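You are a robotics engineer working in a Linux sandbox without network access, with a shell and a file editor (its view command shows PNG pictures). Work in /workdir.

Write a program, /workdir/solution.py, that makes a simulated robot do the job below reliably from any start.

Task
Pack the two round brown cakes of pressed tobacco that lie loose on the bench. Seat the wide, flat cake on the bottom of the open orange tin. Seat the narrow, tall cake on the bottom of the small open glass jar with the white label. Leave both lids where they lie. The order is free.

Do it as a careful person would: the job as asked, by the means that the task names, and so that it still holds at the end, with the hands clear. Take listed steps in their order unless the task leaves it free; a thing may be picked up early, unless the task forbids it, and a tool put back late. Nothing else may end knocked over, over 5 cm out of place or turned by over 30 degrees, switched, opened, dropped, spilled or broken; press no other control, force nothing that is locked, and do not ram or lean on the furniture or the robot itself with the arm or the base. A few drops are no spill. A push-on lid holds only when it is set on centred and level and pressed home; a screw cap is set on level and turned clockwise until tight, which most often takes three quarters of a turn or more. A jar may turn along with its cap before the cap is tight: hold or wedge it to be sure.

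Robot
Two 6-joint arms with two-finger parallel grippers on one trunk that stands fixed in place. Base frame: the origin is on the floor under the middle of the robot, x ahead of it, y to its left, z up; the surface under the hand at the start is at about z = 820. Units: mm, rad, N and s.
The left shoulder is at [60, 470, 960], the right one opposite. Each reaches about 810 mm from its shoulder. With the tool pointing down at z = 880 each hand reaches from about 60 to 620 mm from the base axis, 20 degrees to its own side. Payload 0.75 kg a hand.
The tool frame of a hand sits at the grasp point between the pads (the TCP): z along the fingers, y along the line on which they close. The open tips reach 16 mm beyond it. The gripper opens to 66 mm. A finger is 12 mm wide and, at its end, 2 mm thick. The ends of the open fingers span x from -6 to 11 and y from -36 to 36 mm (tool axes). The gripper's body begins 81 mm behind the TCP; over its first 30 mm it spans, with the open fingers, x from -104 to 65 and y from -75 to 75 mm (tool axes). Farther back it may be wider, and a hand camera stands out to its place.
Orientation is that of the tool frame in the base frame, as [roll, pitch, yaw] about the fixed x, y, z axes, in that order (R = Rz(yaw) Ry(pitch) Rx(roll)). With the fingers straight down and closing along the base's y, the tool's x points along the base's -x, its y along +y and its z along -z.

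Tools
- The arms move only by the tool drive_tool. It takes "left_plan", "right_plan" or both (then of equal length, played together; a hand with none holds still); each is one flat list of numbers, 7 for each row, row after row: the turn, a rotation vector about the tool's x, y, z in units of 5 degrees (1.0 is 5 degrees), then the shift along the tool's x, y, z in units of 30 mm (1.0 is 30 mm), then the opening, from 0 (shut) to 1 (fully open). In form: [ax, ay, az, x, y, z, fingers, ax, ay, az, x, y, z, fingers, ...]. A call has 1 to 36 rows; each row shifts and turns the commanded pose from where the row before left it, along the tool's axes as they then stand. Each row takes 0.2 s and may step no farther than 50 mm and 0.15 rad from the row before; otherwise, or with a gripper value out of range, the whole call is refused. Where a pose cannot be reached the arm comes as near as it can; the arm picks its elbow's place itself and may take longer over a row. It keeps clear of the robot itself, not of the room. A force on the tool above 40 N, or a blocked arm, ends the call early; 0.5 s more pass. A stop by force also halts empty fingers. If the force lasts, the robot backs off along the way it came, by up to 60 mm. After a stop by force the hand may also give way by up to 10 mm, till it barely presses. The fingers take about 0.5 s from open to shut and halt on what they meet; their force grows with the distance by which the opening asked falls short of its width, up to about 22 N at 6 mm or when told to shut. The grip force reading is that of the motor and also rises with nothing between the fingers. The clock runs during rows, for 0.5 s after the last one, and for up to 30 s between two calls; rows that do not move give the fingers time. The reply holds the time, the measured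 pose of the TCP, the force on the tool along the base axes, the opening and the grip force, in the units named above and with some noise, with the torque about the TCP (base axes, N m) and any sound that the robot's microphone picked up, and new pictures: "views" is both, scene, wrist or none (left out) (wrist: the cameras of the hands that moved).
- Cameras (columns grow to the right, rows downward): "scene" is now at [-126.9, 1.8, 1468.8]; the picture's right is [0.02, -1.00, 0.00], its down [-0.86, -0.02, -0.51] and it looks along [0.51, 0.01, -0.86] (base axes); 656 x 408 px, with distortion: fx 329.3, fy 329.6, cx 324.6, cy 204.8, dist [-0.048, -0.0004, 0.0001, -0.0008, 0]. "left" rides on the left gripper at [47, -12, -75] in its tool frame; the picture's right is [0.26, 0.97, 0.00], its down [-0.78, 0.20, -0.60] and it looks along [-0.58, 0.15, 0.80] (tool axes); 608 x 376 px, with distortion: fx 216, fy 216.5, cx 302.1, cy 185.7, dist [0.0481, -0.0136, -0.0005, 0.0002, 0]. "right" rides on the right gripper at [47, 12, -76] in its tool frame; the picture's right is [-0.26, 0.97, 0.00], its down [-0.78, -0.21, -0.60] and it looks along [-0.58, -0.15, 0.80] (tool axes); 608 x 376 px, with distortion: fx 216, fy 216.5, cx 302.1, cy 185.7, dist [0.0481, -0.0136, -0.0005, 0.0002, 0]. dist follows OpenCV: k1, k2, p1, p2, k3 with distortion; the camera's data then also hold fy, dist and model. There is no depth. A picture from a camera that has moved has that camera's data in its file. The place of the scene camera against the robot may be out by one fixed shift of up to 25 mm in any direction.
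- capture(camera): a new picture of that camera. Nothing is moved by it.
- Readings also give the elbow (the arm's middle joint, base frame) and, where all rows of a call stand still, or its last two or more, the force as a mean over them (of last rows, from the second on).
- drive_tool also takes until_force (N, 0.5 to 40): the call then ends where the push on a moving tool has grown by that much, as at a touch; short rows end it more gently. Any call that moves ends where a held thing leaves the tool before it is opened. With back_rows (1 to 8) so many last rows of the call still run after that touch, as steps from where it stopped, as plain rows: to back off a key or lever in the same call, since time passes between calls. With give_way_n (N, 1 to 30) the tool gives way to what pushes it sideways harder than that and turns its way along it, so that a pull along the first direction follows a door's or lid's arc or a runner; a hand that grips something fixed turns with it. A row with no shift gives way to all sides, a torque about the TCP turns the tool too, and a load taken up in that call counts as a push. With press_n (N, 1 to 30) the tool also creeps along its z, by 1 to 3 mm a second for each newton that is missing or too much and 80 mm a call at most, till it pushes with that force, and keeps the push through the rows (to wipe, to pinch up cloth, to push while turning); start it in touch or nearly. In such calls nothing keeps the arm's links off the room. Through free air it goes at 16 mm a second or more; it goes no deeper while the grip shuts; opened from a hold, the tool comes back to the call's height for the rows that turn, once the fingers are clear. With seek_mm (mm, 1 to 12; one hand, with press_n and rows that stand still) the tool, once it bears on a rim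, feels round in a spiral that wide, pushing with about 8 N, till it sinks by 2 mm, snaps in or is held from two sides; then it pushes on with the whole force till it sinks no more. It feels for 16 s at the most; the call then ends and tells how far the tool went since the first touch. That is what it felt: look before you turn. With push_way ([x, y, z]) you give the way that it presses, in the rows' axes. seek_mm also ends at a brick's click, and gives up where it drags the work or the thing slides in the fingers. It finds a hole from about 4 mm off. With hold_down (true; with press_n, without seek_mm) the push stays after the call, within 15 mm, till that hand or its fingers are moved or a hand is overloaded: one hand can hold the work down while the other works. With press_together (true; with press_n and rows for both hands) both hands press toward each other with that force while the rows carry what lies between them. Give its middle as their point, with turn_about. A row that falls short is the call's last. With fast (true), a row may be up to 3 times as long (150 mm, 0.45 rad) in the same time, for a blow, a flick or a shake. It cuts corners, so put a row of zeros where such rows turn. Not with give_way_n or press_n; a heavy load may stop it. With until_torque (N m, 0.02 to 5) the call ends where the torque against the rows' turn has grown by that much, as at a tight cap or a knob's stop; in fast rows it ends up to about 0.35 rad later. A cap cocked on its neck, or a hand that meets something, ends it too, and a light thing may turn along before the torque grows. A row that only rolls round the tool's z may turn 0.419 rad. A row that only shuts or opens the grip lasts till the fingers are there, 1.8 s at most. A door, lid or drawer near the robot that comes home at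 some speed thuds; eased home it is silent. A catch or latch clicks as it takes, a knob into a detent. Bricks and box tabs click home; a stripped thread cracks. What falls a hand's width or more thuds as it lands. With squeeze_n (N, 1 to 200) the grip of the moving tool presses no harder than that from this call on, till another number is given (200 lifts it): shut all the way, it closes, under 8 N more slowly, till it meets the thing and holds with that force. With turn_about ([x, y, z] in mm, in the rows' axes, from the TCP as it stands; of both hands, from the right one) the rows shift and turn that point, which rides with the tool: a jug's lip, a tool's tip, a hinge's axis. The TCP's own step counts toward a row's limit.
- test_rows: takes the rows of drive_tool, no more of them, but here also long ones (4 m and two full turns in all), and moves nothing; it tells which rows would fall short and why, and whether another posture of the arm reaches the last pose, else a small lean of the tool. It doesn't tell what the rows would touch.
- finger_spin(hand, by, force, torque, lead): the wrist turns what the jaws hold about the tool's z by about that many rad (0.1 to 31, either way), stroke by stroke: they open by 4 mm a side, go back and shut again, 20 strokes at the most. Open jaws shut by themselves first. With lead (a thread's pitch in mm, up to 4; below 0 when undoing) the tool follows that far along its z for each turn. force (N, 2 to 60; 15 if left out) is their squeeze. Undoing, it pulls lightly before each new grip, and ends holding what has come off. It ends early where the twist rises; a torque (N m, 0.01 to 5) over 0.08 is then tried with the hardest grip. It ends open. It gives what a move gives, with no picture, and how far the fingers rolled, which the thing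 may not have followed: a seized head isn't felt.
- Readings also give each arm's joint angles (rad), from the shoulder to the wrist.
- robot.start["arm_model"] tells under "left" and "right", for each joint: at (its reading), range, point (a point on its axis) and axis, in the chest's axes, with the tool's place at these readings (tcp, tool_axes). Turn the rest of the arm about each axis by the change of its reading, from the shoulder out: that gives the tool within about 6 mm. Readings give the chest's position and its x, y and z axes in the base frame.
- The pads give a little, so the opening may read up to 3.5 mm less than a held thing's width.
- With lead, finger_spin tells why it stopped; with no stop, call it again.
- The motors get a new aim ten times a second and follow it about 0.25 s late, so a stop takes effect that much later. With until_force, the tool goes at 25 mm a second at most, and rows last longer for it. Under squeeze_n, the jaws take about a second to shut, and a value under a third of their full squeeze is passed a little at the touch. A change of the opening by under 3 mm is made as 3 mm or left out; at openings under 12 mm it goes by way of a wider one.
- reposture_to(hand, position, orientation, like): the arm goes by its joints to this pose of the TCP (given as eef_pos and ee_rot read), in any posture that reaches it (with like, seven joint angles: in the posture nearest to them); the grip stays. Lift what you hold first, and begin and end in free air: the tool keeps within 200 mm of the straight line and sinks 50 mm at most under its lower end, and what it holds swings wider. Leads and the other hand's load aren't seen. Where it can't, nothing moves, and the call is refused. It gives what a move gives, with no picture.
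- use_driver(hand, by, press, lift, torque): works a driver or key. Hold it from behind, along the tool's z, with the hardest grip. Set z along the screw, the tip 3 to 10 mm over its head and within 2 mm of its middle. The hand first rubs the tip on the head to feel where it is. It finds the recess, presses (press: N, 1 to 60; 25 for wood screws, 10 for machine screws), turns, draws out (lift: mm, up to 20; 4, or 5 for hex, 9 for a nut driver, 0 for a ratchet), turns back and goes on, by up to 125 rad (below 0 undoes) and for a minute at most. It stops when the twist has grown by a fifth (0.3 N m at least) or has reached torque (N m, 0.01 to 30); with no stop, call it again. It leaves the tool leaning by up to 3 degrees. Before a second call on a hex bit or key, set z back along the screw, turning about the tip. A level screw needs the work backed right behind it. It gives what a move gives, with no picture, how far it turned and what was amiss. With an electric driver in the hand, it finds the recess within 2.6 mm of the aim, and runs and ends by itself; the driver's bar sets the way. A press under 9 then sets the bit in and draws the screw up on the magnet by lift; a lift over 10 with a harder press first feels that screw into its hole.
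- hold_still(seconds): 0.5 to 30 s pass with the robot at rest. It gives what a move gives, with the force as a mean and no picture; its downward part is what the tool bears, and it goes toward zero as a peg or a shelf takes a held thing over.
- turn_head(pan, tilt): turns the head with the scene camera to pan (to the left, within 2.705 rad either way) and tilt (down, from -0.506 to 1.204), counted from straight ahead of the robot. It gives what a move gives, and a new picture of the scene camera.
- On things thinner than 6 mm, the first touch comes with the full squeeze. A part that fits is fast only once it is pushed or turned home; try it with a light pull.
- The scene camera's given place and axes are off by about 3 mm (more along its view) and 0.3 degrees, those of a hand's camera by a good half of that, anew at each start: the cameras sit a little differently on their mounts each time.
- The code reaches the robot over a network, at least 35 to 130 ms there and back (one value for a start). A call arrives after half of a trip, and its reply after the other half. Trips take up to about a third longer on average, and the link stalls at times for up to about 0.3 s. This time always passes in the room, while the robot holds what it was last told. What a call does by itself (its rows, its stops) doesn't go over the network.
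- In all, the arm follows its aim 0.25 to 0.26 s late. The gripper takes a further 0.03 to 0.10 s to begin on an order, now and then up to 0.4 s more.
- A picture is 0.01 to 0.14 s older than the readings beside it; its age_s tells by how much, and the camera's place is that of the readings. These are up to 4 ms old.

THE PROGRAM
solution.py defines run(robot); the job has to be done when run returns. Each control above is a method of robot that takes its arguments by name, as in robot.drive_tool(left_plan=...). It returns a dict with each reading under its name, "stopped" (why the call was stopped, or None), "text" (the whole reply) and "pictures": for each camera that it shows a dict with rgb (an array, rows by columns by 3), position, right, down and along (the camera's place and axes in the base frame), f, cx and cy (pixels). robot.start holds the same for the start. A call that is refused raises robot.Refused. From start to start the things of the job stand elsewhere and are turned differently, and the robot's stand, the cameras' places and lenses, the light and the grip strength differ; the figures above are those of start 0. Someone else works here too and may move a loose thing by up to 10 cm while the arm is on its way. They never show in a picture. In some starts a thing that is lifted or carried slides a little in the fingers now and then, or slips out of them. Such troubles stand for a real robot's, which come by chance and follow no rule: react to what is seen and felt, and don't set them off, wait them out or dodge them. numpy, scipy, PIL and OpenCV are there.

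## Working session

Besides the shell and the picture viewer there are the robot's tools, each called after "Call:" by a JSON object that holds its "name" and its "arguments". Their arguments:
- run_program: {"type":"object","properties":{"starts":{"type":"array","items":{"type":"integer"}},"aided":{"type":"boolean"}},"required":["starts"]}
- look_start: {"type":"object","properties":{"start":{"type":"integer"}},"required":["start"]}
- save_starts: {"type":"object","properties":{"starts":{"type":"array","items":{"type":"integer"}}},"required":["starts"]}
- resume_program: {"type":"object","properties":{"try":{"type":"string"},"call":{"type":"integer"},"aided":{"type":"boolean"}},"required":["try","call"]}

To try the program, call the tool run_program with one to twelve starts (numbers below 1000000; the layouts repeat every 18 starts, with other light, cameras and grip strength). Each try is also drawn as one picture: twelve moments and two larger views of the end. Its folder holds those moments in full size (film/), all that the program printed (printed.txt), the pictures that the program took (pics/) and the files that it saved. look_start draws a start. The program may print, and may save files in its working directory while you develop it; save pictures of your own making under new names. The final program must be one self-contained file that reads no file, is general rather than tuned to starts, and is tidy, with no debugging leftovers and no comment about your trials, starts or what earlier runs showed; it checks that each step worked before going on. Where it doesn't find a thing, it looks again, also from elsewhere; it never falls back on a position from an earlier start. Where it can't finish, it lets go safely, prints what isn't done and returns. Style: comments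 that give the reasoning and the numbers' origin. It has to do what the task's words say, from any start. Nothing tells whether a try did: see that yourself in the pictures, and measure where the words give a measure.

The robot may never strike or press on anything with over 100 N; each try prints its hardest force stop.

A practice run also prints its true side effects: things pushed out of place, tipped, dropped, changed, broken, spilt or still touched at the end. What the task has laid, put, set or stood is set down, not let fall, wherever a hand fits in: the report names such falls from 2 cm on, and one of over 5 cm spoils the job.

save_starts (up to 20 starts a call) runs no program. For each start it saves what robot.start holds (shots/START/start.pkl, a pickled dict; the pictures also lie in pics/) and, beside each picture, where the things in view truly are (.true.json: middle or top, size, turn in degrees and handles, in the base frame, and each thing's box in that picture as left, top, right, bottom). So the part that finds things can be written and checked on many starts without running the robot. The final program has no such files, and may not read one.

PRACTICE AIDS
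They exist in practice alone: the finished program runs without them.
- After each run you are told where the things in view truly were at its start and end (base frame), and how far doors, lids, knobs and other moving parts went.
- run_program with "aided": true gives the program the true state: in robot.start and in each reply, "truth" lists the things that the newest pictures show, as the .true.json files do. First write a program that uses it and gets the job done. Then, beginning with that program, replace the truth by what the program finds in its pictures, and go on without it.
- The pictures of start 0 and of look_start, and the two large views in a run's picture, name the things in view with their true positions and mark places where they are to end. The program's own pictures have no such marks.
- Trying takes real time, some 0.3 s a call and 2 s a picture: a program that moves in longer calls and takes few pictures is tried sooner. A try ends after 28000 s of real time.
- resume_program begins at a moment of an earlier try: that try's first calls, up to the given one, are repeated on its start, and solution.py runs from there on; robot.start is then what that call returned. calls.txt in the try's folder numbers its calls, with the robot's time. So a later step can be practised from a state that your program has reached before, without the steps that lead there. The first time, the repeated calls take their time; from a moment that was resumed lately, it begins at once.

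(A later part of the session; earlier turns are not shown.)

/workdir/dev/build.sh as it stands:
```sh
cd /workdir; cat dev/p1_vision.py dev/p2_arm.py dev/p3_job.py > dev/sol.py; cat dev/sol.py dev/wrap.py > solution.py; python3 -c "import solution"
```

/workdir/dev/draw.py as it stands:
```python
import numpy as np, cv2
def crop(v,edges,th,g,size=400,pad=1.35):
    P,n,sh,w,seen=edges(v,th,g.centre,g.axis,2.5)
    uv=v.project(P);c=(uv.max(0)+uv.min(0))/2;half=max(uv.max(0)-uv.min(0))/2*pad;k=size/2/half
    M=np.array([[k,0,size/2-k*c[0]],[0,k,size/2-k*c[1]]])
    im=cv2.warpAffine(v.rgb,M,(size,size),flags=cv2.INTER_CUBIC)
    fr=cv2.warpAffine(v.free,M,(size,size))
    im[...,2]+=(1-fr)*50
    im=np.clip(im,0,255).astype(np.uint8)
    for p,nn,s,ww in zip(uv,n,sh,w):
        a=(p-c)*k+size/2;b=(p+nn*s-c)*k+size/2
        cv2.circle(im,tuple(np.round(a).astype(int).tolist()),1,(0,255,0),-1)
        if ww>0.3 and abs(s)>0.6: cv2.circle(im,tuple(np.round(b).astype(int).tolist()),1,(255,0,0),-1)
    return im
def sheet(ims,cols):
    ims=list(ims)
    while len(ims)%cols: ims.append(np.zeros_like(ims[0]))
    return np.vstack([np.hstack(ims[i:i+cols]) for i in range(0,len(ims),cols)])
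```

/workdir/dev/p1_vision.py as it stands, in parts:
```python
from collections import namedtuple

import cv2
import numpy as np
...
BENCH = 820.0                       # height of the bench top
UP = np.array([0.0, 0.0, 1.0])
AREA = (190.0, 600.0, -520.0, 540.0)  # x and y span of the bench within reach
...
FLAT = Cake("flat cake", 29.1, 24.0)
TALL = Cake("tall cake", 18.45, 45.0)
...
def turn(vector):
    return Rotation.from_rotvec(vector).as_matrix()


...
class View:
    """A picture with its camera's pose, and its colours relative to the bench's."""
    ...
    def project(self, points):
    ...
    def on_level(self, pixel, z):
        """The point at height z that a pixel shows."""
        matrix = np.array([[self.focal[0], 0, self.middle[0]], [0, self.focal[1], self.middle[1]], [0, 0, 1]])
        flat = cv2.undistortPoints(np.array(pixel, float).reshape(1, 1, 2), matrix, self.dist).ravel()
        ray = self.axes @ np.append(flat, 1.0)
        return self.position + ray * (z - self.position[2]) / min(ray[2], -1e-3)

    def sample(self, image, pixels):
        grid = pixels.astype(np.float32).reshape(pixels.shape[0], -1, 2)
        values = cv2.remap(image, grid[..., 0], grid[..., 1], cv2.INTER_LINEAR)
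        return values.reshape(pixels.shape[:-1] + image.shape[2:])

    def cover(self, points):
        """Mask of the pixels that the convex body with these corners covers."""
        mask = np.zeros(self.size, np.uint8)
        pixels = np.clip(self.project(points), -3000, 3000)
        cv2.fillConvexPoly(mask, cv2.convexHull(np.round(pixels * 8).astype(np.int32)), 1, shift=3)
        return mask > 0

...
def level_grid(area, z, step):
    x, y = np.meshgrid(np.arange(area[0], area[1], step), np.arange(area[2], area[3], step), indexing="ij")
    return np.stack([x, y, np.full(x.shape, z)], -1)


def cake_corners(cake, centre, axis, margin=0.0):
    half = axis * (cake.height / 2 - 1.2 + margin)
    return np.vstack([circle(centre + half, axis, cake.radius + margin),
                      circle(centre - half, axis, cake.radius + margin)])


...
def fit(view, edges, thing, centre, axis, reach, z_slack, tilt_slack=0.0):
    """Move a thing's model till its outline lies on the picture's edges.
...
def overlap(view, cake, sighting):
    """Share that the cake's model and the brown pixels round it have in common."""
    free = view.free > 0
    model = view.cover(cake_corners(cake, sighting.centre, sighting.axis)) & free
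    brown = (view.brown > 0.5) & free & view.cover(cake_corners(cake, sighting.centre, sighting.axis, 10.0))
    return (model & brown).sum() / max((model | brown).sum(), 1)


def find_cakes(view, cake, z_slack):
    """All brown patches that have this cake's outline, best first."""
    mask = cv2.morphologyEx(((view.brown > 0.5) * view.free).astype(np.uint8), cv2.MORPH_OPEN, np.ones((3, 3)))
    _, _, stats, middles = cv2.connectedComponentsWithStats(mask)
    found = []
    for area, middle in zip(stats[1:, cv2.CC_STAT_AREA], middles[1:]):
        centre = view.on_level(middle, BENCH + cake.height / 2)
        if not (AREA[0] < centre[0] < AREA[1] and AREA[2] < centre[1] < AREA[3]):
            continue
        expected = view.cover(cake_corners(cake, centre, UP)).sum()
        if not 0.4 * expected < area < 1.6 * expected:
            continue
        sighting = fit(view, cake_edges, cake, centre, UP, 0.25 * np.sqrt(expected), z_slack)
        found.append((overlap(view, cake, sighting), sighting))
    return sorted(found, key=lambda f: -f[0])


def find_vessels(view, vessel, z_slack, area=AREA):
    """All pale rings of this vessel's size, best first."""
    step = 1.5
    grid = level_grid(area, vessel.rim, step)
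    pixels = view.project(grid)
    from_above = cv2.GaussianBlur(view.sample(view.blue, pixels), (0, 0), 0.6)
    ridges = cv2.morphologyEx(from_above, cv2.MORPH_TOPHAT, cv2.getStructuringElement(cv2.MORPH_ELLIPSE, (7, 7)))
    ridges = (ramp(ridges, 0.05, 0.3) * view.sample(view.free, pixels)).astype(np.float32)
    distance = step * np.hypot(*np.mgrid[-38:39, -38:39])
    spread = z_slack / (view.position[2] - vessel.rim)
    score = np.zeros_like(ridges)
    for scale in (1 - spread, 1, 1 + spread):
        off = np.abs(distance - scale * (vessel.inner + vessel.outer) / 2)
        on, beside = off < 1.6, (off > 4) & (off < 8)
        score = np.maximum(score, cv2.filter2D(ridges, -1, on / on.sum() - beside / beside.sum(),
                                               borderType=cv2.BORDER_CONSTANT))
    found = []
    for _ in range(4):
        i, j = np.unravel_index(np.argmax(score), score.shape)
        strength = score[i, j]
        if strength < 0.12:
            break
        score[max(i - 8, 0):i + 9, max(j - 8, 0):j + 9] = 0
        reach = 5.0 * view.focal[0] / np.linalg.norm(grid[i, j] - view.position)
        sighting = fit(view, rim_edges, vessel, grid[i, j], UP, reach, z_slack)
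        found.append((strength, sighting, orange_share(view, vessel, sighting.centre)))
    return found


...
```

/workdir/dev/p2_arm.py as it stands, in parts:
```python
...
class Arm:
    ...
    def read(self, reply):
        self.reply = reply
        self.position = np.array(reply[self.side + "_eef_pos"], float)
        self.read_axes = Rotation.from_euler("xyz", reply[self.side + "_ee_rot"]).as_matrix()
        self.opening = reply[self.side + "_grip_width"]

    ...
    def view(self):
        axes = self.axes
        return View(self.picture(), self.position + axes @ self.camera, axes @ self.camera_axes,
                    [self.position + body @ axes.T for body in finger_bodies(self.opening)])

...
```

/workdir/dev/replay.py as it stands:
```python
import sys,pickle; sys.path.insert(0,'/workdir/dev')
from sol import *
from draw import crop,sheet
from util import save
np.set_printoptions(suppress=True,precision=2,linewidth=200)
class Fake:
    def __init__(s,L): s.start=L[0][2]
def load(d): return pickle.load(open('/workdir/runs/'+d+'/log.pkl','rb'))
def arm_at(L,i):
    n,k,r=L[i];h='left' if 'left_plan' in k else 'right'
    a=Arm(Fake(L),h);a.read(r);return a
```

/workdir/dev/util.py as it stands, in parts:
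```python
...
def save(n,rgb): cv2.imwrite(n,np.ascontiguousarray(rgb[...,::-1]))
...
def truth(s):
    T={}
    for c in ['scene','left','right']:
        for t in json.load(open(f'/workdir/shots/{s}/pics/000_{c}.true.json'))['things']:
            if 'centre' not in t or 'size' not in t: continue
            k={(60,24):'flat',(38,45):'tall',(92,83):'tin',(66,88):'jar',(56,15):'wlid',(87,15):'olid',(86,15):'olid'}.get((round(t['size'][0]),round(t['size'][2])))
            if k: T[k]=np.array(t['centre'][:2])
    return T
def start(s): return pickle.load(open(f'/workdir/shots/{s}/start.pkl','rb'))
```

```bash
cd /workdir && ls runs/005_start0 runs/005_start5 runs/005_start5/film && cat runs/005_start5/printed.txt && cat runs/005_start0/printed.txt && cat runs/005_start5/calls.txt
```

```text
runs/005_start0:
calls.txt
film
film.png
log.pkl
pics
printed.txt
solution.py

runs/005_start5:
calls.txt
film
film.png
log.pkl
pics
printed.txt
solution.py

runs/005_start5/film:
00_0s.png
01_6s.png
02_12s.png
03_17s.png
04_25s.png
05_30s.png
06_37s.png
07_43s.png
08_50s.png
09_57s.png
10_68s.png
11_68s.png
{'flat cake': array([ 375.54, -313.67,  832.35]), 'tall cake': array([257.98, 122.44, 841.9 ]), 'tin': array([ 381.92, -140.43,  903.29]), 'jar': array([359.43, 208.66, 894.04])}
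tips Sighting(centre=array([-0.78, -1.65, -0.41]), axis=array([0., 0., 1.]), quality=np.float64(0.8676470588235294), seen=np.float64(1.0))
70 Sighting(centre=array([ 373.81, -295.02,  833.91]), axis=array([-0.02, -0.03,  1.  ]), quality=np.float64(0.90625), seen=np.float64(1.0)) tip-top [ -0.94 -20.04 133.09]
  miss [1.37 1.34 0.71] [3.7, 0.8, 6.2]
35 Sighting(centre=array([ 371.59, -298.39,  833.14]), axis=array([-0.03, -0.  ,  1.  ]), quality=np.float64(1.0), seen=np.float64(1.0)) tip-top [ 0.48 -0.57 71.06]
  miss [-0.29  1.95 -1.1 ] [1.9, -1.1, 4.8]
18 Sighting(centre=array([ 369.27, -298.03,  832.56]), axis=array([-0.04,  0.  ,  1.  ]), quality=np.float64(1.0), seen=np.float64(1.0)) tip-top [-1.    1.27 34.64]
  miss [0.5  0.35 0.65] [3.9, 1.4, 6.2]
7 Sighting(centre=array([ 368.04, -297.26,  832.42]), axis=array([-0.02,  0.01,  1.  ]), quality=np.float64(0.9375), seen=np.float64(1.0)) tip-top [-0.77 -0.19 18.88]
  miss [-0.27  0.81 -0.02] [3.6, 1.7, 6.8]
-6.0 Sighting(centre=array([ 368.55, -296.77,  832.25]), axis=array([-0.02,  0.01,  1.  ]), quality=np.float64(0.9166666666666666), seen=np.float64(1.0)) tip-top [-0.78  0.32  7.15]
  miss [-0.38  1.02 -0.05] [3.8, 2.7, 6.9]
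Sighting(centre=array([ 369.67, -296.52,  831.84]), axis=array([-0.03,  0.01,  1.  ]), quality=np.float64(0.8651685393258427), seen=np.float64(0.9270833333333334)) tip-top [-1.49  0.77 -5.64]
grip 56.8 7.7 [ 1.31  0.57 21.45] Sighting(centre=array([ 369.3 , -295.62,  832.05]), axis=array([-0.03,  0.01,  1.  ]), quality=np.float64(0.9210526315789473), seen=np.float64(0.7916666666666666))
lifted 56.8 7.4 [ 1.2   0.51 21.42] Sighting(centre=array([ 365.72, -295.85,  930.92]), axis=array([-0.03,  0.  ,  1.  ]), quality=np.float64(0.8552631578947368), seen=np.float64(0.7916666666666666))
mouth Sighting(centre=array([ 370.59, -123.5 ,  906.56]), axis=array([0.01, 0.01, 1.  ]), quality=np.float64(0.65625), seen=np.float64(0.6666666666666666))
22 miss [1.92 2.85 2.94] [5.6, 5.1, 6.5] held [ 1.09  0.47 21.6 ] [-1.92 -1.08] 0.88 0.79 mouth [ 372.13 -123.89  906.54] 0.50 0.50 [ 0.53  3.31 37.1 ]
12 miss [0.13 0.21 2.42] [2.5, 4.2, 6.5] held [ 1.14  0.49 21.45] [-1.97 -0.98] 0.87 0.78 mouth [ 372.79 -123.98  906.52] 0.51 0.47 [-0.63  0.29 26.43]
5 miss [-0.34 -0.12  0.23] [2.4, 4.4, 6.6] held [ 1.24  0.55 21.44] [-2.03 -0.86] 0.92 0.78 mouth [ 373.02 -124.2   906.52] 0.49 0.47 [-0.59  0.12 17.2 ]
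-9.5 miss [ 1.03 -0.36 -0.1 ] [2.7, 3.5, 6.4] held [ 1.2   0.58 21.48] [-2.15 -0.37] 0.80 0.78 mouth [ 374.1  -123.49  906.5 ] 0.44 0.47 [-0.17 -1.08  2.86]
-15.0 miss [-0.07  0.78  0.46] [3.2, 3.2, 5.9] held [ 1.25  0.54 21.04] [-1.1  -0.86] 0.83 0.79 mouth [ 374.27 -123.07  906.49] 0.41 0.46 [-0.1   0.48 -2.37]
-19.0 miss [0.33 0.17 0.03] [4.5, 2.9, 5.6] held [ 1.12  0.44 20.88] [-1.28 -0.54] 0.72 0.78 mouth [ 373.93 -121.86  906.45] 0.39 0.74 [ 0.3  -1.14 -7.08]
released 61.9
{'tall cake': array([258.03, 122.51, 841.87]), 'tin': array([ 381.58, -138.91,  903.31]), 'jar': array([359.47, 208.68, 894.01])}
tips Sighting(centre=array([-0.5 ,  1.9 ,  1.26]), axis=array([0., 0., 1.]), quality=np.float64(0.9117647058823529), seen=np.float64(1.0))
70 Sighting(centre=array([251.17, 138.6 , 843.62]), axis=array([0.02, 0.02, 1.  ]), quality=np.float64(1.0), seen=np.float64(1.0)) tip-top [  5.24  -9.84 110.78]
  miss [ 2.71 -3.75  3.16] [1.5, -2.3, 6.6]
35 Sighting(centre=array([254.99, 141.12, 843.59]), axis=array([-0.,  0.,  1.]), quality=np.float64(1.0), seen=np.float64(1.0)) tip-top [ 2.03 -3.46 73.31]
  miss [ 0.95 -0.59  1.81] [0.3, -1.8, 6.1]
18 Sighting(centre=array([255.17, 141.21, 843.66]), axis=array([-0.01,  0.  ,  1.  ]), quality=np.float64(1.0), seen=np.float64(1.0)) tip-top [ 0.64 -0.65 36.74]
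  miss [ 0.67 -1.04 -0.1 ] [1.5, -1.2, 7.0]
7 Sighting(centre=array([254.92, 141.13, 843.56]), axis=array([ 0., -0.,  1.]), quality=np.float64(1.0), seen=np.float64(1.0)) tip-top [ 0.39 -0.77 18.04]
  miss [-0.61  0.63 -0.36] [2.1, -1.7, 6.7]
-6.0 Sighting(centre=array([255.09, 141.36, 843.61]), axis=array([-0., -0.,  1.]), quality=np.float64(1.0), seen=np.float64(1.0)) tip-top [-0.78  0.4   6.59]
  miss [-0.38 -0.5  -0.41] [0.6, -0.8, 5.8]
Sighting(centre=array([255.32, 141.18, 843.29]), axis=array([ 0., -0.,  1.]), quality=np.float64(1.0), seen=np.float64(1.0)) tip-top [-0.61 -0.32 -6.09]
grip 37.0 5.8 [ 2.1  -0.21 30.57] Sighting(centre=array([253.74, 140.17, 843.53]), axis=array([ 0., -0.,  1.]), quality=np.float64(1.0), seen=np.float64(0.75))
lifted 37.0 6.4 [ 1.87 -0.19 30.92] Sighting(centre=array([254.31, 141.68, 948.94]), axis=array([ 0.01, -0.02,  1.  ]), quality=np.float64(1.0), seen=np.float64(0.7395833333333334))
mouth Sighting(centre=array([357.06, 225.24, 896.84]), axis=array([0.01, 0.  , 1.  ]), quality=np.float64(1.0), seen=np.float64(0.8333333333333334))
22 miss [ 1.48 -2.6  -3.13] [9.2, -5.4, 3.9] held [ 2.15 -0.36 30.58] [ 0.58 -0.33] 1.00 0.75 mouth [356.2  226.26 896.85] 0.94 0.56 [ 2.31 -3.5  55.24]
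12 miss [-0.61 -0.63 -4.98] [11.1, -11.7, 2.4] held [ 1.95 -0.2  30.73] [ 0.72 -0.7 ] 1.00 0.75 mouth [356.34 226.34 896.83] 0.92 0.51 [-1.12 -0.38 43.55]
5 miss [-0.04  0.22 -1.09] [12.2, -11.4, 2.3] held [ 1.97 -0.17 30.75] [ 0.26 -0.14] 1.00 0.75 mouth [356.3  226.32 896.82] 0.94 0.53 [-0.05  0.26 40.39]
-19.0 miss [0.34 1.02 7.98] [6.2, -4.8, 4.3] held [ 1.93 -0.17 30.79] [-0.8   0.49] 1.00 0.75 mouth [356.85 226.36 896.83] 0.92 0.52 [ 0.34  0.65 25.4 ]
-34.0 miss [-0.29 -1.72  6.03] [1.4, -0.3, 6.0] held [ 1.91 -0.15 30.84] [-0.99  0.52] 1.00 0.75 mouth [356.91 226.24 896.83] 0.94 0.52 [ 0.12 -1.91  8.64]
-38.0 miss [-0.41 -0.38 -0.53] [-0.3, -0.1, 3.3] held [ 1.97 -0.18 30.7 ] [-1.8 -0.3] 0.68 0.74 mouth [357.08 226.28 896.82] 0.91 0.35 [-0.14 -0.33 -2.32]
released 42.0
{'flat cake': array([ 334.15, -296.71,  831.7 ]), 'tall cake': array([240.69, 186.04, 841.4 ]), 'tin': array([ 375.95, -169.35,  902.24]), 'jar': array([357.02, 150.01, 893.4 ])}
tips Sighting(centre=array([ 1.  ,  0.18, -1.58]), axis=array([ 0., -0.,  1.]), quality=np.float64(0.8823529411764706), seen=np.float64(1.0))
70 Sighting(centre=array([ 341.84, -278.23,  835.02]), axis=array([-0.06, -0.07,  1.  ]), quality=np.float64(0.9791666666666666), seen=np.float64(1.0)) tip-top [-10.33 -18.76 133.38]
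  miss [0.35 0.81 0.07] [1.9, -0.4, 7.8]
35 Sighting(centre=array([ 337.18, -287.68,  832.99]), axis=array([-0.04,  0.  ,  1.  ]), quality=np.float64(0.9895833333333334), seen=np.float64(1.0)) tip-top [-4.38 -1.61 71.31]
  miss [0.44 0.98 0.53] [1.6, 0.7, 6.8]
18 Sighting(centre=array([ 337.18, -285.83,  832.15]), axis=array([-0.02,  0.  ,  1.  ]), quality=np.float64(0.9791666666666666), seen=np.float64(1.0)) tip-top [-3.07 -0.46 36.35]
  miss [ 0.66 -0.47 -0.64] [1.9, 0.4, 6.3]
7 Sighting(centre=array([ 338.12, -285.08,  831.71]), axis=array([0., 0., 1.]), quality=np.float64(0.9375), seen=np.float64(1.0)) tip-top [-1.42 -1.11 17.79]
  miss [-0.92  0.09 -1.31] [-1.4, 0.1, 3.8]
-6.0 Sighting(centre=array([ 339.33, -284.74,  831.25]), axis=array([0.01, 0.01, 1.  ]), quality=np.float64(0.8958333333333334), seen=np.float64(1.0)) tip-top [-2.12 -0.25  6.15]
  miss [0.48 1.45 1.75] [1.2, 2.4, 6.1]
Sighting(centre=array([ 340.74, -284.26,  831.88]), axis=array([0.02, 0.02, 1.  ]), quality=np.float64(0.8333333333333334), seen=np.float64(0.9375)) tip-top [-0.93  0.97 -4.88]
grip 56.8 5.6 [ 1.56  0.49 21.73] Sighting(centre=array([ 340.52, -282.94,  831.67]), axis=array([0.  , 0.02, 1.  ]), quality=np.float64(0.8831168831168831), seen=np.float64(0.8020833333333334))
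lifted 57.0 5.7 [ 1.49  0.43 21.97] Sighting(centre=array([ 337.81, -283.86,  932.67]), axis=array([0.  , 0.02, 1.  ]), quality=np.float64(0.8461538461538461), seen=np.float64(0.8125))
mouth Sighting(centre=array([ 373.38, -155.12,  904.58]), axis=array([0.01, 0.01, 1.  ]), quality=np.float64(0.6724137931034483), seen=np.float64(0.6041666666666666))
22 miss [1.5  0.8  3.27] [-4.9, -5.1, 0.3] held [ 1.1   0.47 21.74] [0.69 0.7 ] 0.81 0.80 mouth [ 374.64 -158.96  904.56] 0.55 0.49 [ 0.09  4.29 37.34]
12 miss [1.11 0.37 2.34] [1.9, 1.7, 6.0] held [ 1.45  0.43 21.69] [-0.65  0.15] 0.79 0.80 mouth [ 375.57 -158.97  904.53] 0.52 0.48 [-0.07  0.35 26.15]
5 miss [0.86 0.27 0.34] [2.0, 2.8, 6.5] held [ 1.63  0.58 21.93] [-0.76  0.02] 0.82 0.80 mouth [ 376.72 -158.29  904.5 ] 0.49 0.47 [-0.37 -0.4  17.49]
-9.5 miss [-0.07 -0.42 -0.11] [1.8, 3.7, 7.3] held [ 1.68  0.63 21.81] [ 0.16 -0.47] 0.66 0.79 mouth [ 378.11 -157.86  904.48] 0.45 0.46 [-1.27 -0.61  2.44]
-15.0 miss [-0.33  0.31 -0.06] [1.7, 3.0, 6.4] held [ 1.47  0.64 21.78] [-1.24  1.71] 0.66 0.79 mouth [ 378.74 -157.33  904.44] 0.43 0.46 [-0.62 -0.47 -1.69]
-19.0 miss [-1.17 -1.04 -1.18] [-3.5, -2.1, 3.5] held [ 1.5   0.22 20.44] [-1.37 -0.09] 0.59 0.79 mouth [ 379.04 -157.09  904.1 ] 0.52 0.74 [-1.92 -1.16 -9.25]
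released 60.0
{'tall cake': array([240.67, 186.06, 841.42]), 'jar': array([356.91, 150.04, 893.47])}
tips Sighting(centre=array([-2.18,  1.82,  0.35]), axis=array([0., 0., 1.]), quality=np.float64(0.9117647058823529), seen=np.float64(1.0))
70 Sighting(centre=array([232.52, 194.17, 841.82]), axis=array([0.05, 0.05, 1.  ]), quality=np.float64(1.0), seen=np.float64(1.0)) tip-top [  7.69  -4.68 115.68]
  miss [ 1.63 -1.08 -0.16] [0.5, -2.0, 6.8]
35 Sighting(centre=array([242.61, 200.82, 844.02]), axis=array([-0.01,  0.01,  1.  ]), quality=np.float64(1.0), seen=np.float64(1.0)) tip-top [-1.   -0.63 67.78]
  miss [ 0.94  0.19 -0.1 ] [-0.2, -1.9, 6.9]
18 Sighting(centre=array([243.31, 202.14, 843.43]), axis=array([-0.01, -0.  ,  1.  ]), quality=np.float64(1.0), seen=np.float64(1.0)) tip-top [-0.7   0.05 35.57]
  miss [1.01 0.13 0.41] [1.0, -1.3, 6.1]
7 Sighting(centre=array([243.89, 202.34, 843.69]), axis=array([0., 0., 1.]), quality=np.float64(0.9895833333333334), seen=np.float64(1.0)) tip-top [ 0.01 -0.35 18.11]
  miss [ 0.11 -0.05  0.91] [0.8, -0.8, 6.8]
-6.0 Sighting(centre=array([244.67, 202.23, 843.58]), axis=array([-0., -0.,  1.]), quality=np.float64(1.0), seen=np.float64(1.0)) tip-top [-0.67  0.07  8.02]
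  miss [ 1.23 -0.43 -0.98] [0.6, -0.6, 6.7]
Sighting(centre=array([245.33, 202.04, 843.12]), axis=array([-0., -0.,  1.]), quality=np.float64(0.9791666666666666), seen=np.float64(1.0)) tip-top [ 0.57 -0.24 -6.52]
grip 36.8 6.0 [ 1.91 -0.29 28.86] Sighting(centre=array([245.38, 202.61, 843.75]), axis=array([-0.01, -0.  ,  1.  ]), quality=np.float64(1.0), seen=np.float64(0.7291666666666666))
lifted 36.8 6.3 [ 1.59 -0.2  29.25] Sighting(centre=array([244.76, 203.13, 951.89]), axis=array([-0.  , -0.01,  1.  ]), quality=np.float64(1.0), seen=np.float64(0.7291666666666666))
mouth Sighting(centre=array([360.71, 163.55, 897.56]), axis=array([ 0.01, -0.  ,  1.  ]), quality=np.float64(1.0), seen=np.float64(0.8020833333333334))
22 miss [ 1.86 -2.86 -0.25] [5.2, -4.3, 4.6] held [ 1.43 -0.09 29.69] [-0.56  0.53] 1.00 0.72 mouth [359.57 165.12 897.54] 0.96 0.59 [ 2.83 -4.47 58.57]
12 miss [ 0.09  0.5  -2.92] [8.0, -9.0, 3.7] held [ 1.6  -0.22 29.38] [-0.11 -0.18] 0.99 0.73 mouth [360.54 165.38 897.55] 1.00 0.51 [-1.15  0.5  45.65]
5 miss [-0.02  0.08 -0.57] [6.8, -7.5, 4.3] held [ 1.64 -0.22 29.31] [-0.62  0.24] 1.00 0.73 mouth [360.61 165.3  897.56] 1.00 0.53 [-0.12  0.18 41.  ]
-19.0 miss [0.39 0.05 8.5 ] [1.8, -2.1, 5.4] held [ 1.66 -0.24 29.24] [-1.39  1.05] 1.00 0.73 mouth [361.17 165.55 897.53] 1.00 0.54 [ 0.25 -0.59 26.06]
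-34.0 miss [-0.05 -0.11  0.19] [1.0, -1.8, 6.3] held [ 1.63 -0.23 29.18] [-1.51  0.94] 0.79 0.74 mouth [362.2  165.72 897.49] 0.94 0.33 [-1.01 -0.42  2.96]
-38.0 miss [-0.09 -0.83  0.36] [1.2, -3.6, 9.1] held [ 1.53 -0.19 28.95] [-2.73  0.68] 0.70 0.73 mouth [362.46 165.76 897.45] 0.92 0.41 [ 0.12 -0.99 -1.42]
released 41.6
1 2.2 s drive_tool
2 4.4 s drive_tool
3 5.5 s turn_head
4 5.6 s capture
5 7.8 s drive_tool
6 10.0 s drive_tool
7 11.7 s drive_tool
8 13.0 s drive_tool
9 14.0 s drive_tool
10 15.3 s drive_tool
11 17.3 s drive_tool
12 19.4 s drive_tool
13 21.8 s drive_tool
14 24.6 s drive_tool
15 25.9 s drive_tool
16 26.9 s drive_tool
17 28.3 s drive_tool
18 29.4 s drive_tool
19 30.5 s drive_tool
20 32.1 s drive_tool
21 34.1 s drive_tool
22 36.5 s drive_tool
23 36.6 s capture
24 39.4 s drive_tool
25 41.2 s drive_tool
26 42.8 s drive_tool
27 44.1 s drive_tool
28 45.1 s drive_tool
29 46.4 s drive_tool
30 50.0 s drive_tool
31 52.2 s drive_tool
32 54.9 s drive_tool
33 56.7 s drive_tool
34 57.7 s drive_tool
35 58.8 s drive_tool
36 60.1 s drive_tool
37 61.4 s drive_tool
38 62.4 s drive_tool
39 63.9 s drive_tool
40 65.7 s drive_tool
41 67.5 s drive_tool
```

View /workdir/start0/pics/000_scene.png

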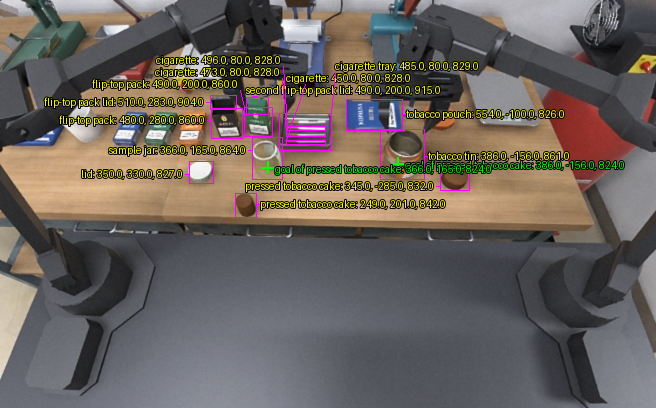

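```bash
cd /workdir && python3 - <<'E'
import sys; sys.path.insert(0,'dev')
from replay import *
L=load('005_start5')
m=L[0][2]['arm_model']['right']
for k,v in m.items(): print(k,np.round(v,2).tolist())
print(L[20][2]['text'])
print(L[20][2].keys())
ims=[]
for i in (4,20,21,40,41,23):
    p=list(L[i][2]['pictures'].values())
    if p: ims.append(cv2.resize(p[0]['rgb'],(656,408)))
    else: print(i,'none')
save('/tmp/b.png',sheet(ims,2))
E
```

```text
at [1.04, 0.16, 0.0, 1.3, -0.0, 1.7, 1.04]
range [[-3.05, 3.05], [-1.82, 1.22], [0.0, 0.0], [0.03, 3.11], [-3.05, 3.05], [-1.83, 2.2], [-3.05, 3.05]]
point [[60.0, -470.0, -48.1], [60.0, -470.0, 0.0], [60.0, -470.0, 0.0], [113.6, -378.1, 286.7], [213.7, -206.5, 309.6], [263.8, -120.7, 321.0], [263.2, -121.7, 216.3]]
axis [[0.0, 0.0, 1.0], [-0.86, 0.5, 0.0], [0.0, 0.0, 0.0], [-0.86, 0.5, 0.0], [0.5, 0.86, 0.11], [-0.86, 0.5, -0.0], [-0.01, -0.01, -1.0]]Traceback (most recent call last):
  File "<stdin>", line 5, in <module>
    return _wrapfunc(a, 'round', decimals=decimals, out=out)
    return _wrapit(obj, method, *args, **kwds)
    result = getattr(arr, method)(*args, **kwds)
numpy._core._exceptions._UFuncOutputCastingError: Cannot cast ufunc 'multiply' output from dtype('float64') to dtype('bool') with casting rule 'same_kind'
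```

View /tmp/b.png

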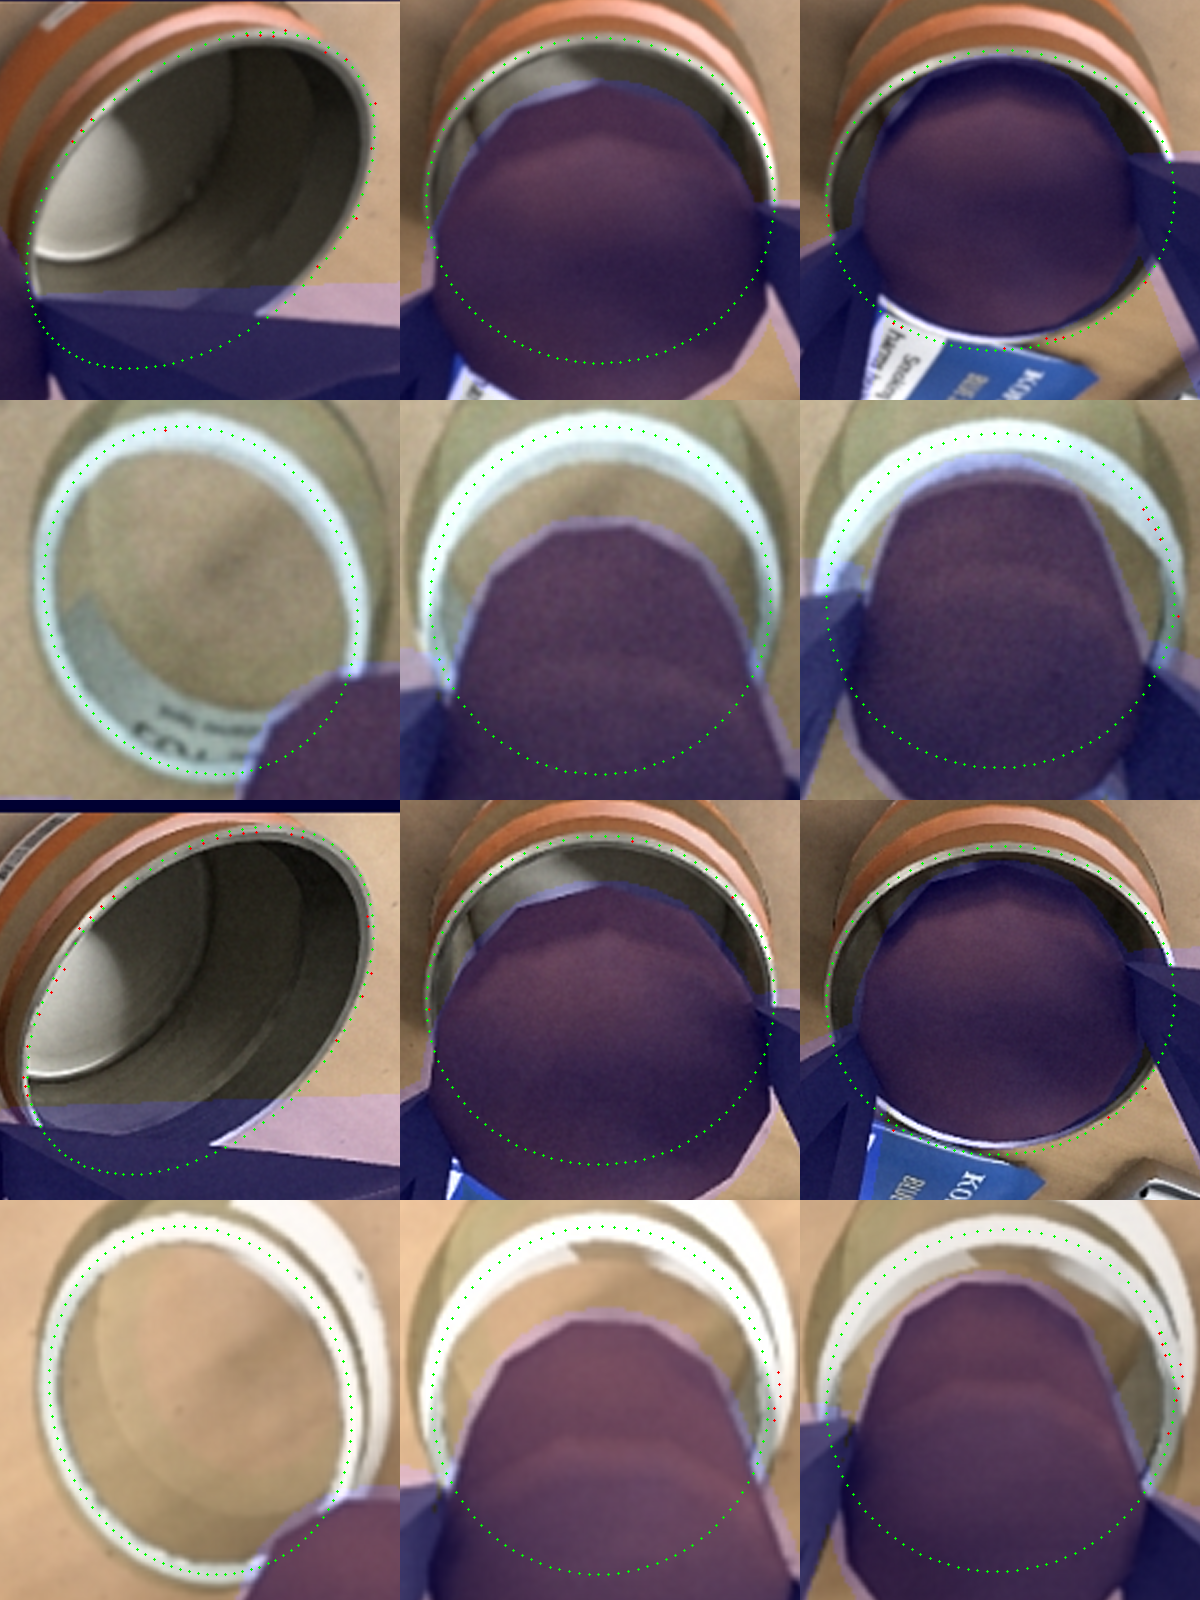

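```bash
cd /workdir && python3 - <<'E'
import sys; sys.path.insert(0,'dev')
from replay import *
L=load('005_start5')
print(L[20][2]['text'])
print(L[20][2].keys())
ims=[]
for i in (4,20,21,40,41,23):
    p=list(L[i][2]['pictures'].values())
    if p: ims.append(cv2.resize(p[0]['rgb'],(656,408)))
    else: print(i,'none')
save('/tmp/b.png',sheet(ims,2))
E
```

```text
time_s: 32.1
left_eef_pos: [300.5, 300.6, 1098.7]
left_ee_rot: [-3.138, 0.002, 2.533]
left_wrist_force: [4.0, -2.0, 1.1]
left_mean force: [3.61, -2.83, 0.28]
left_torque: [-0.04, -0.07, 0.04]
left_grip_width: 66.1
left_gripper_force: 0.1
left_joint angles: [0.613, -0.211, 0.0, 1.672, 0.003, 1.679, 0.002]
left_elbow: [55.8, 473.0, 1265.9]
right_eef_pos: [375.4, -122.9, 919.8]
right_ee_rot: [-3.126, 0.091, -2.346]
right_wrist_force: [-0.9, -1.3, 4.4]
right_mean force: [0.98, -0.28, 4.47]
right_torque: [0.04, 0.09, 0.04]
right_grip_width: 61.9
right_gripper_force: 0.1
right_joint angles: [0.841, 0.382, 0.0, 1.518, -0.021, 1.15, 0.052]
right_elbow: [171.0, -344.9, 1216.1]
right joints allow a turn about the tool's z of: [2.967, -2.967]
chest position: [0.0, -0.1, 960.0]
chest axes: [[1.0, 0.0, 0.0], [0.0, 1.0, 0.0], [0.0, 0.0, 1.0]]
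head pan, tilt: [-0.002, 0.899]
dict_keys(['stopped', 'text', 'time_s', 'left_eef_pos', 'left_ee_rot', 'left_wrist_force', 'left_mean force', 'left_torque', 'left_grip_width', 'left_gripper_force', 'left_joint angles', 'left_elbow', 'right_eef_pos', 'right_ee_rot', 'right_wrist_force', 'right_mean force', 'right_torque', 'right_grip_width', 'right_gripper_force', 'right_joint angles', 'right_elbow', "right joints allow a turn about the tool's z of", 'chest position', 'chest axes', 'head pan, tilt', 'pictures'])
41 none
```

View /tmp/b.png

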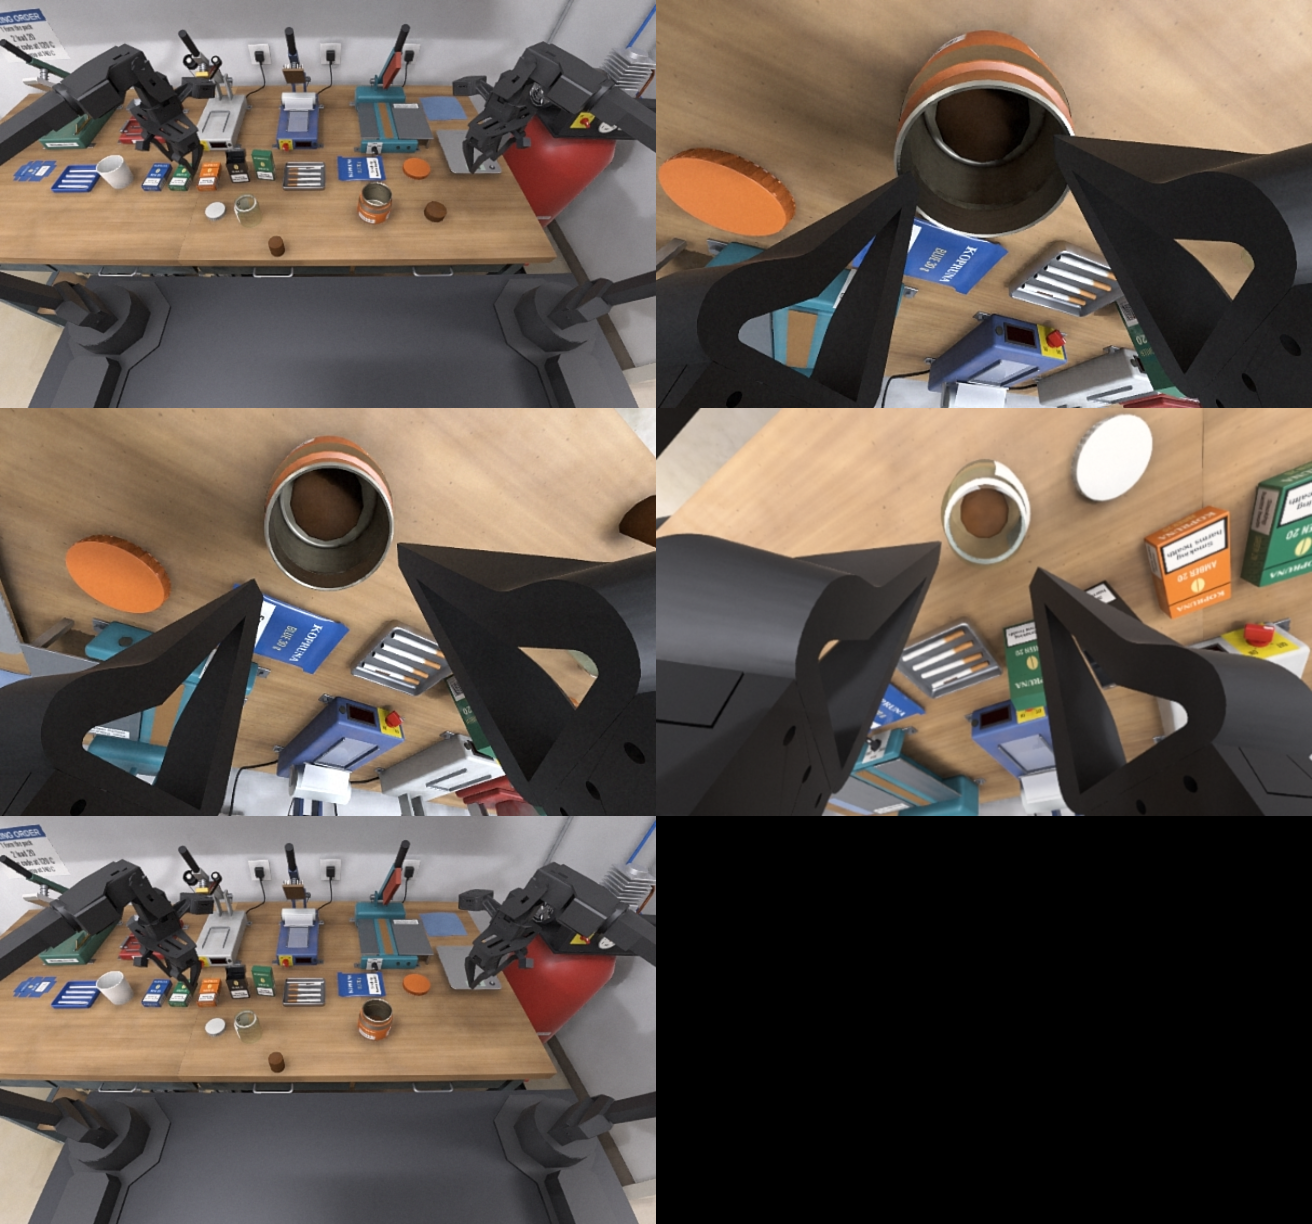

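```bash
cd /workdir && cp dev/p1_vision.py dev/p1_old.py && cp dev/p2_arm.py dev/p2_old.py && cp dev/p3_job.py dev/p3_old.py && python3 - <<'E'
import re
s=open('dev/p1_vision.py').read()
a=s.index('def find_cakes(');b=s.index('def find_vessels(')
s=s[:a]+'''def rest_height(cake, axis):
    """Height of a cake's middle over its lowest point."""
    return cake.height / 2 * abs(axis[2]) + cake.radius * np.hypot(axis[0], axis[1])


def find_cakes(view, z_slack, tilt_slack=0.0):
    """Each brown patch on the bench that has a cake's outline, as (score, cake, sighting), best first."""
    mask = cv2.morphologyEx(((view.brown > 0.5) * view.free).astype(np.uint8), cv2.MORPH_OPEN, np.ones((3, 3)))
    _, _, stats, middles = cv2.connectedComponentsWithStats(mask)
    lying = [turn(UP * angle)[:, 0] for angle in np.arange(0, np.pi, np.pi / 6)]
    found = []
    for area, middle in zip(stats[1:, cv2.CC_STAT_AREA], middles[1:]):
        guesses = []
        for cake, axis in product((FLAT, TALL), [UP] + lying):
            centre = view.on_level(middle, BENCH + rest_height(cake, axis))
            if area < 40 or not (AREA[0] < centre[0] < AREA[1] and AREA[2] < centre[1] < AREA[3]):
                continue
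            expected = view.cover(cake_corners(cake, centre, axis)).sum()
            if 0.5 * expected < area < 1.5 * expected:
                sighting = fit(view, cake_edges, cake, centre, axis, 0.25 * np.sqrt(expected), z_slack,
                               tilt_slack if axis is UP else 0.15)
                guesses.append((overlap(view, cake, sighting) * sighting.quality, cake, sighting))
        if guesses:
            found.append(max(guesses, key=lambda guess: guess[0]))
    return sorted(found, key=lambda guess: -guess[0])


'''+s[b:]
s=s.replace('from collections import namedtuple\n','from collections import namedtuple\nfrom itertools import product\n')
open('dev/p1_vision.py','w').write(s)
E
cat > dev/t7.py <<'E'
import sys,time; sys.path.insert(0,'/workdir/dev')
from util import start,truth,save
from p1_vision import *
np.set_printoptions(suppress=True,precision=1,linewidth=200)
for s in range(18):
    S=start(s);T=truth(s);t0=time.time()
    v=View(S['pictures']['scene'])
    out=f'{s:2d} '
    for o,c,g in find_cakes(v,3)[:4]:
        out+=f'{c.name[:4]} {o:.2f}/{g.quality:.2f} az{g.axis[2]:.1f} {(g.centre[:2]-T[c.name[:4]]).round()} | '
    print(out,round(time.time()-t0,1))
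E
python3 dev/t7.py
```

```text
 0 flat 0.87/1.00 az1.0 [-11. -12.] | tall 0.80/1.00 az1.0 [ -8. -15.] |  0.4
 1 flat 0.86/1.00 az1.0 [-18.  -4.] | tall 0.83/1.00 az-0.1 [-15.  -8.] | tall 0.16/0.45 az0.1 [  94. -508.] |  0.5
 2 flat 0.85/1.00 az1.0 [-10.   1.] | tall 0.80/1.00 az-0.3 [-3.  3.] | flat 0.01/0.04 az0.0 [123.  31.] |  0.4
 3 flat 0.87/1.00 az1.0 [-19.  -3.] | tall 0.83/1.00 az1.0 [-19.  -7.] |  0.4
 4 flat 0.85/1.00 az1.0 [14.  9.] | tall 0.80/1.00 az-0.3 [17.  6.] |  0.4
 5 flat 0.87/1.00 az1.0 [  2. -15.] | tall 0.76/1.00 az1.0 [  1. -18.] |  0.4
 6 tall 0.85/1.00 az1.0 [10. -1.] | flat 0.68/0.88 az-0.1 [-8. 10.] |  0.4
 7 flat 0.85/1.00 az1.0 [ 7. 18.] | tall 0.78/1.00 az-0.3 [10. 15.] |  0.4
 8 flat 0.85/1.00 az1.0 [11. 14.] | tall 0.79/1.00 az1.0 [10. 10.] |  0.4
 9 flat 0.87/1.00 az1.0 [ 4. -7.] | tall 0.84/1.00 az-0.2 [  5. -10.] |  0.4
10 flat 0.85/1.00 az0.5 [-8. 19.] | tall 0.83/1.00 az1.0 [ 4. 12.] |  0.4
11 flat 0.86/1.00 az1.0 [ 3. -8.] | tall 0.83/1.00 az-0.1 [  6. -10.] |  0.4
12 flat 0.81/1.00 az1.0 [-15.  13.] | tall 0.77/1.00 az-0.1 [-12.  10.] |  0.4
13 flat 0.84/1.00 az1.0 [ 7. -5.] | tall 0.77/1.00 az-0.3 [11. -6.] |  0.4
14 flat 0.90/1.00 az1.0 [-11.  -7.] | tall 0.81/1.00 az-0.1 [-7. -6.] |  0.4
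15 flat 0.84/1.00 az1.0 [17.  5.] | tall 0.71/0.98 az-0.1 [23.  4.] |  0.4
16 flat 0.83/1.00 az1.0 [11.  3.] | tall 0.71/1.00 az-0.1 [16.  6.] |  0.4
17 flat 0.87/1.00 az1.0 [ -9. -15.] | tall 0.80/1.00 az1.0 [-11. -19.] |  0.4
```

```bash
cd /workdir && cat > /tmp/t.py <<'E'
import sys; sys.path.insert(0,'/workdir/dev')
from util import *
from p1_vision import *
from draw import sheet
ims=[]
for s in (0,3,7,12,15,16):
    v=View(start(s)['pictures']['scene'])
    grid=level_grid(AREA,BENCH,4.0)
    bare=cv2.medianBlur(v.wood,3)
    tops=np.zeros(grid.shape[:2]);g=np.ones(grid.shape[:2],bool)
    for h in np.arange(0,120,6):
        g&=v.sample(bare,v.project(grid+UP*h))<0.5
        tops[g]=h+6
    a=v.sample(v.rgb,v.project(grid))[::-1,::-1].astype(np.uint8)
    b=np.repeat((tops*2)[::-1,::-1,None],3,2).astype(np.uint8)
    ims.append(cv2.resize(np.hstack([a,b]),None,fx=2,fy=2))
save('/tmp/b.png',sheet(ims,1))
E
python3 /tmp/t.py
```

```text
(no output)
```

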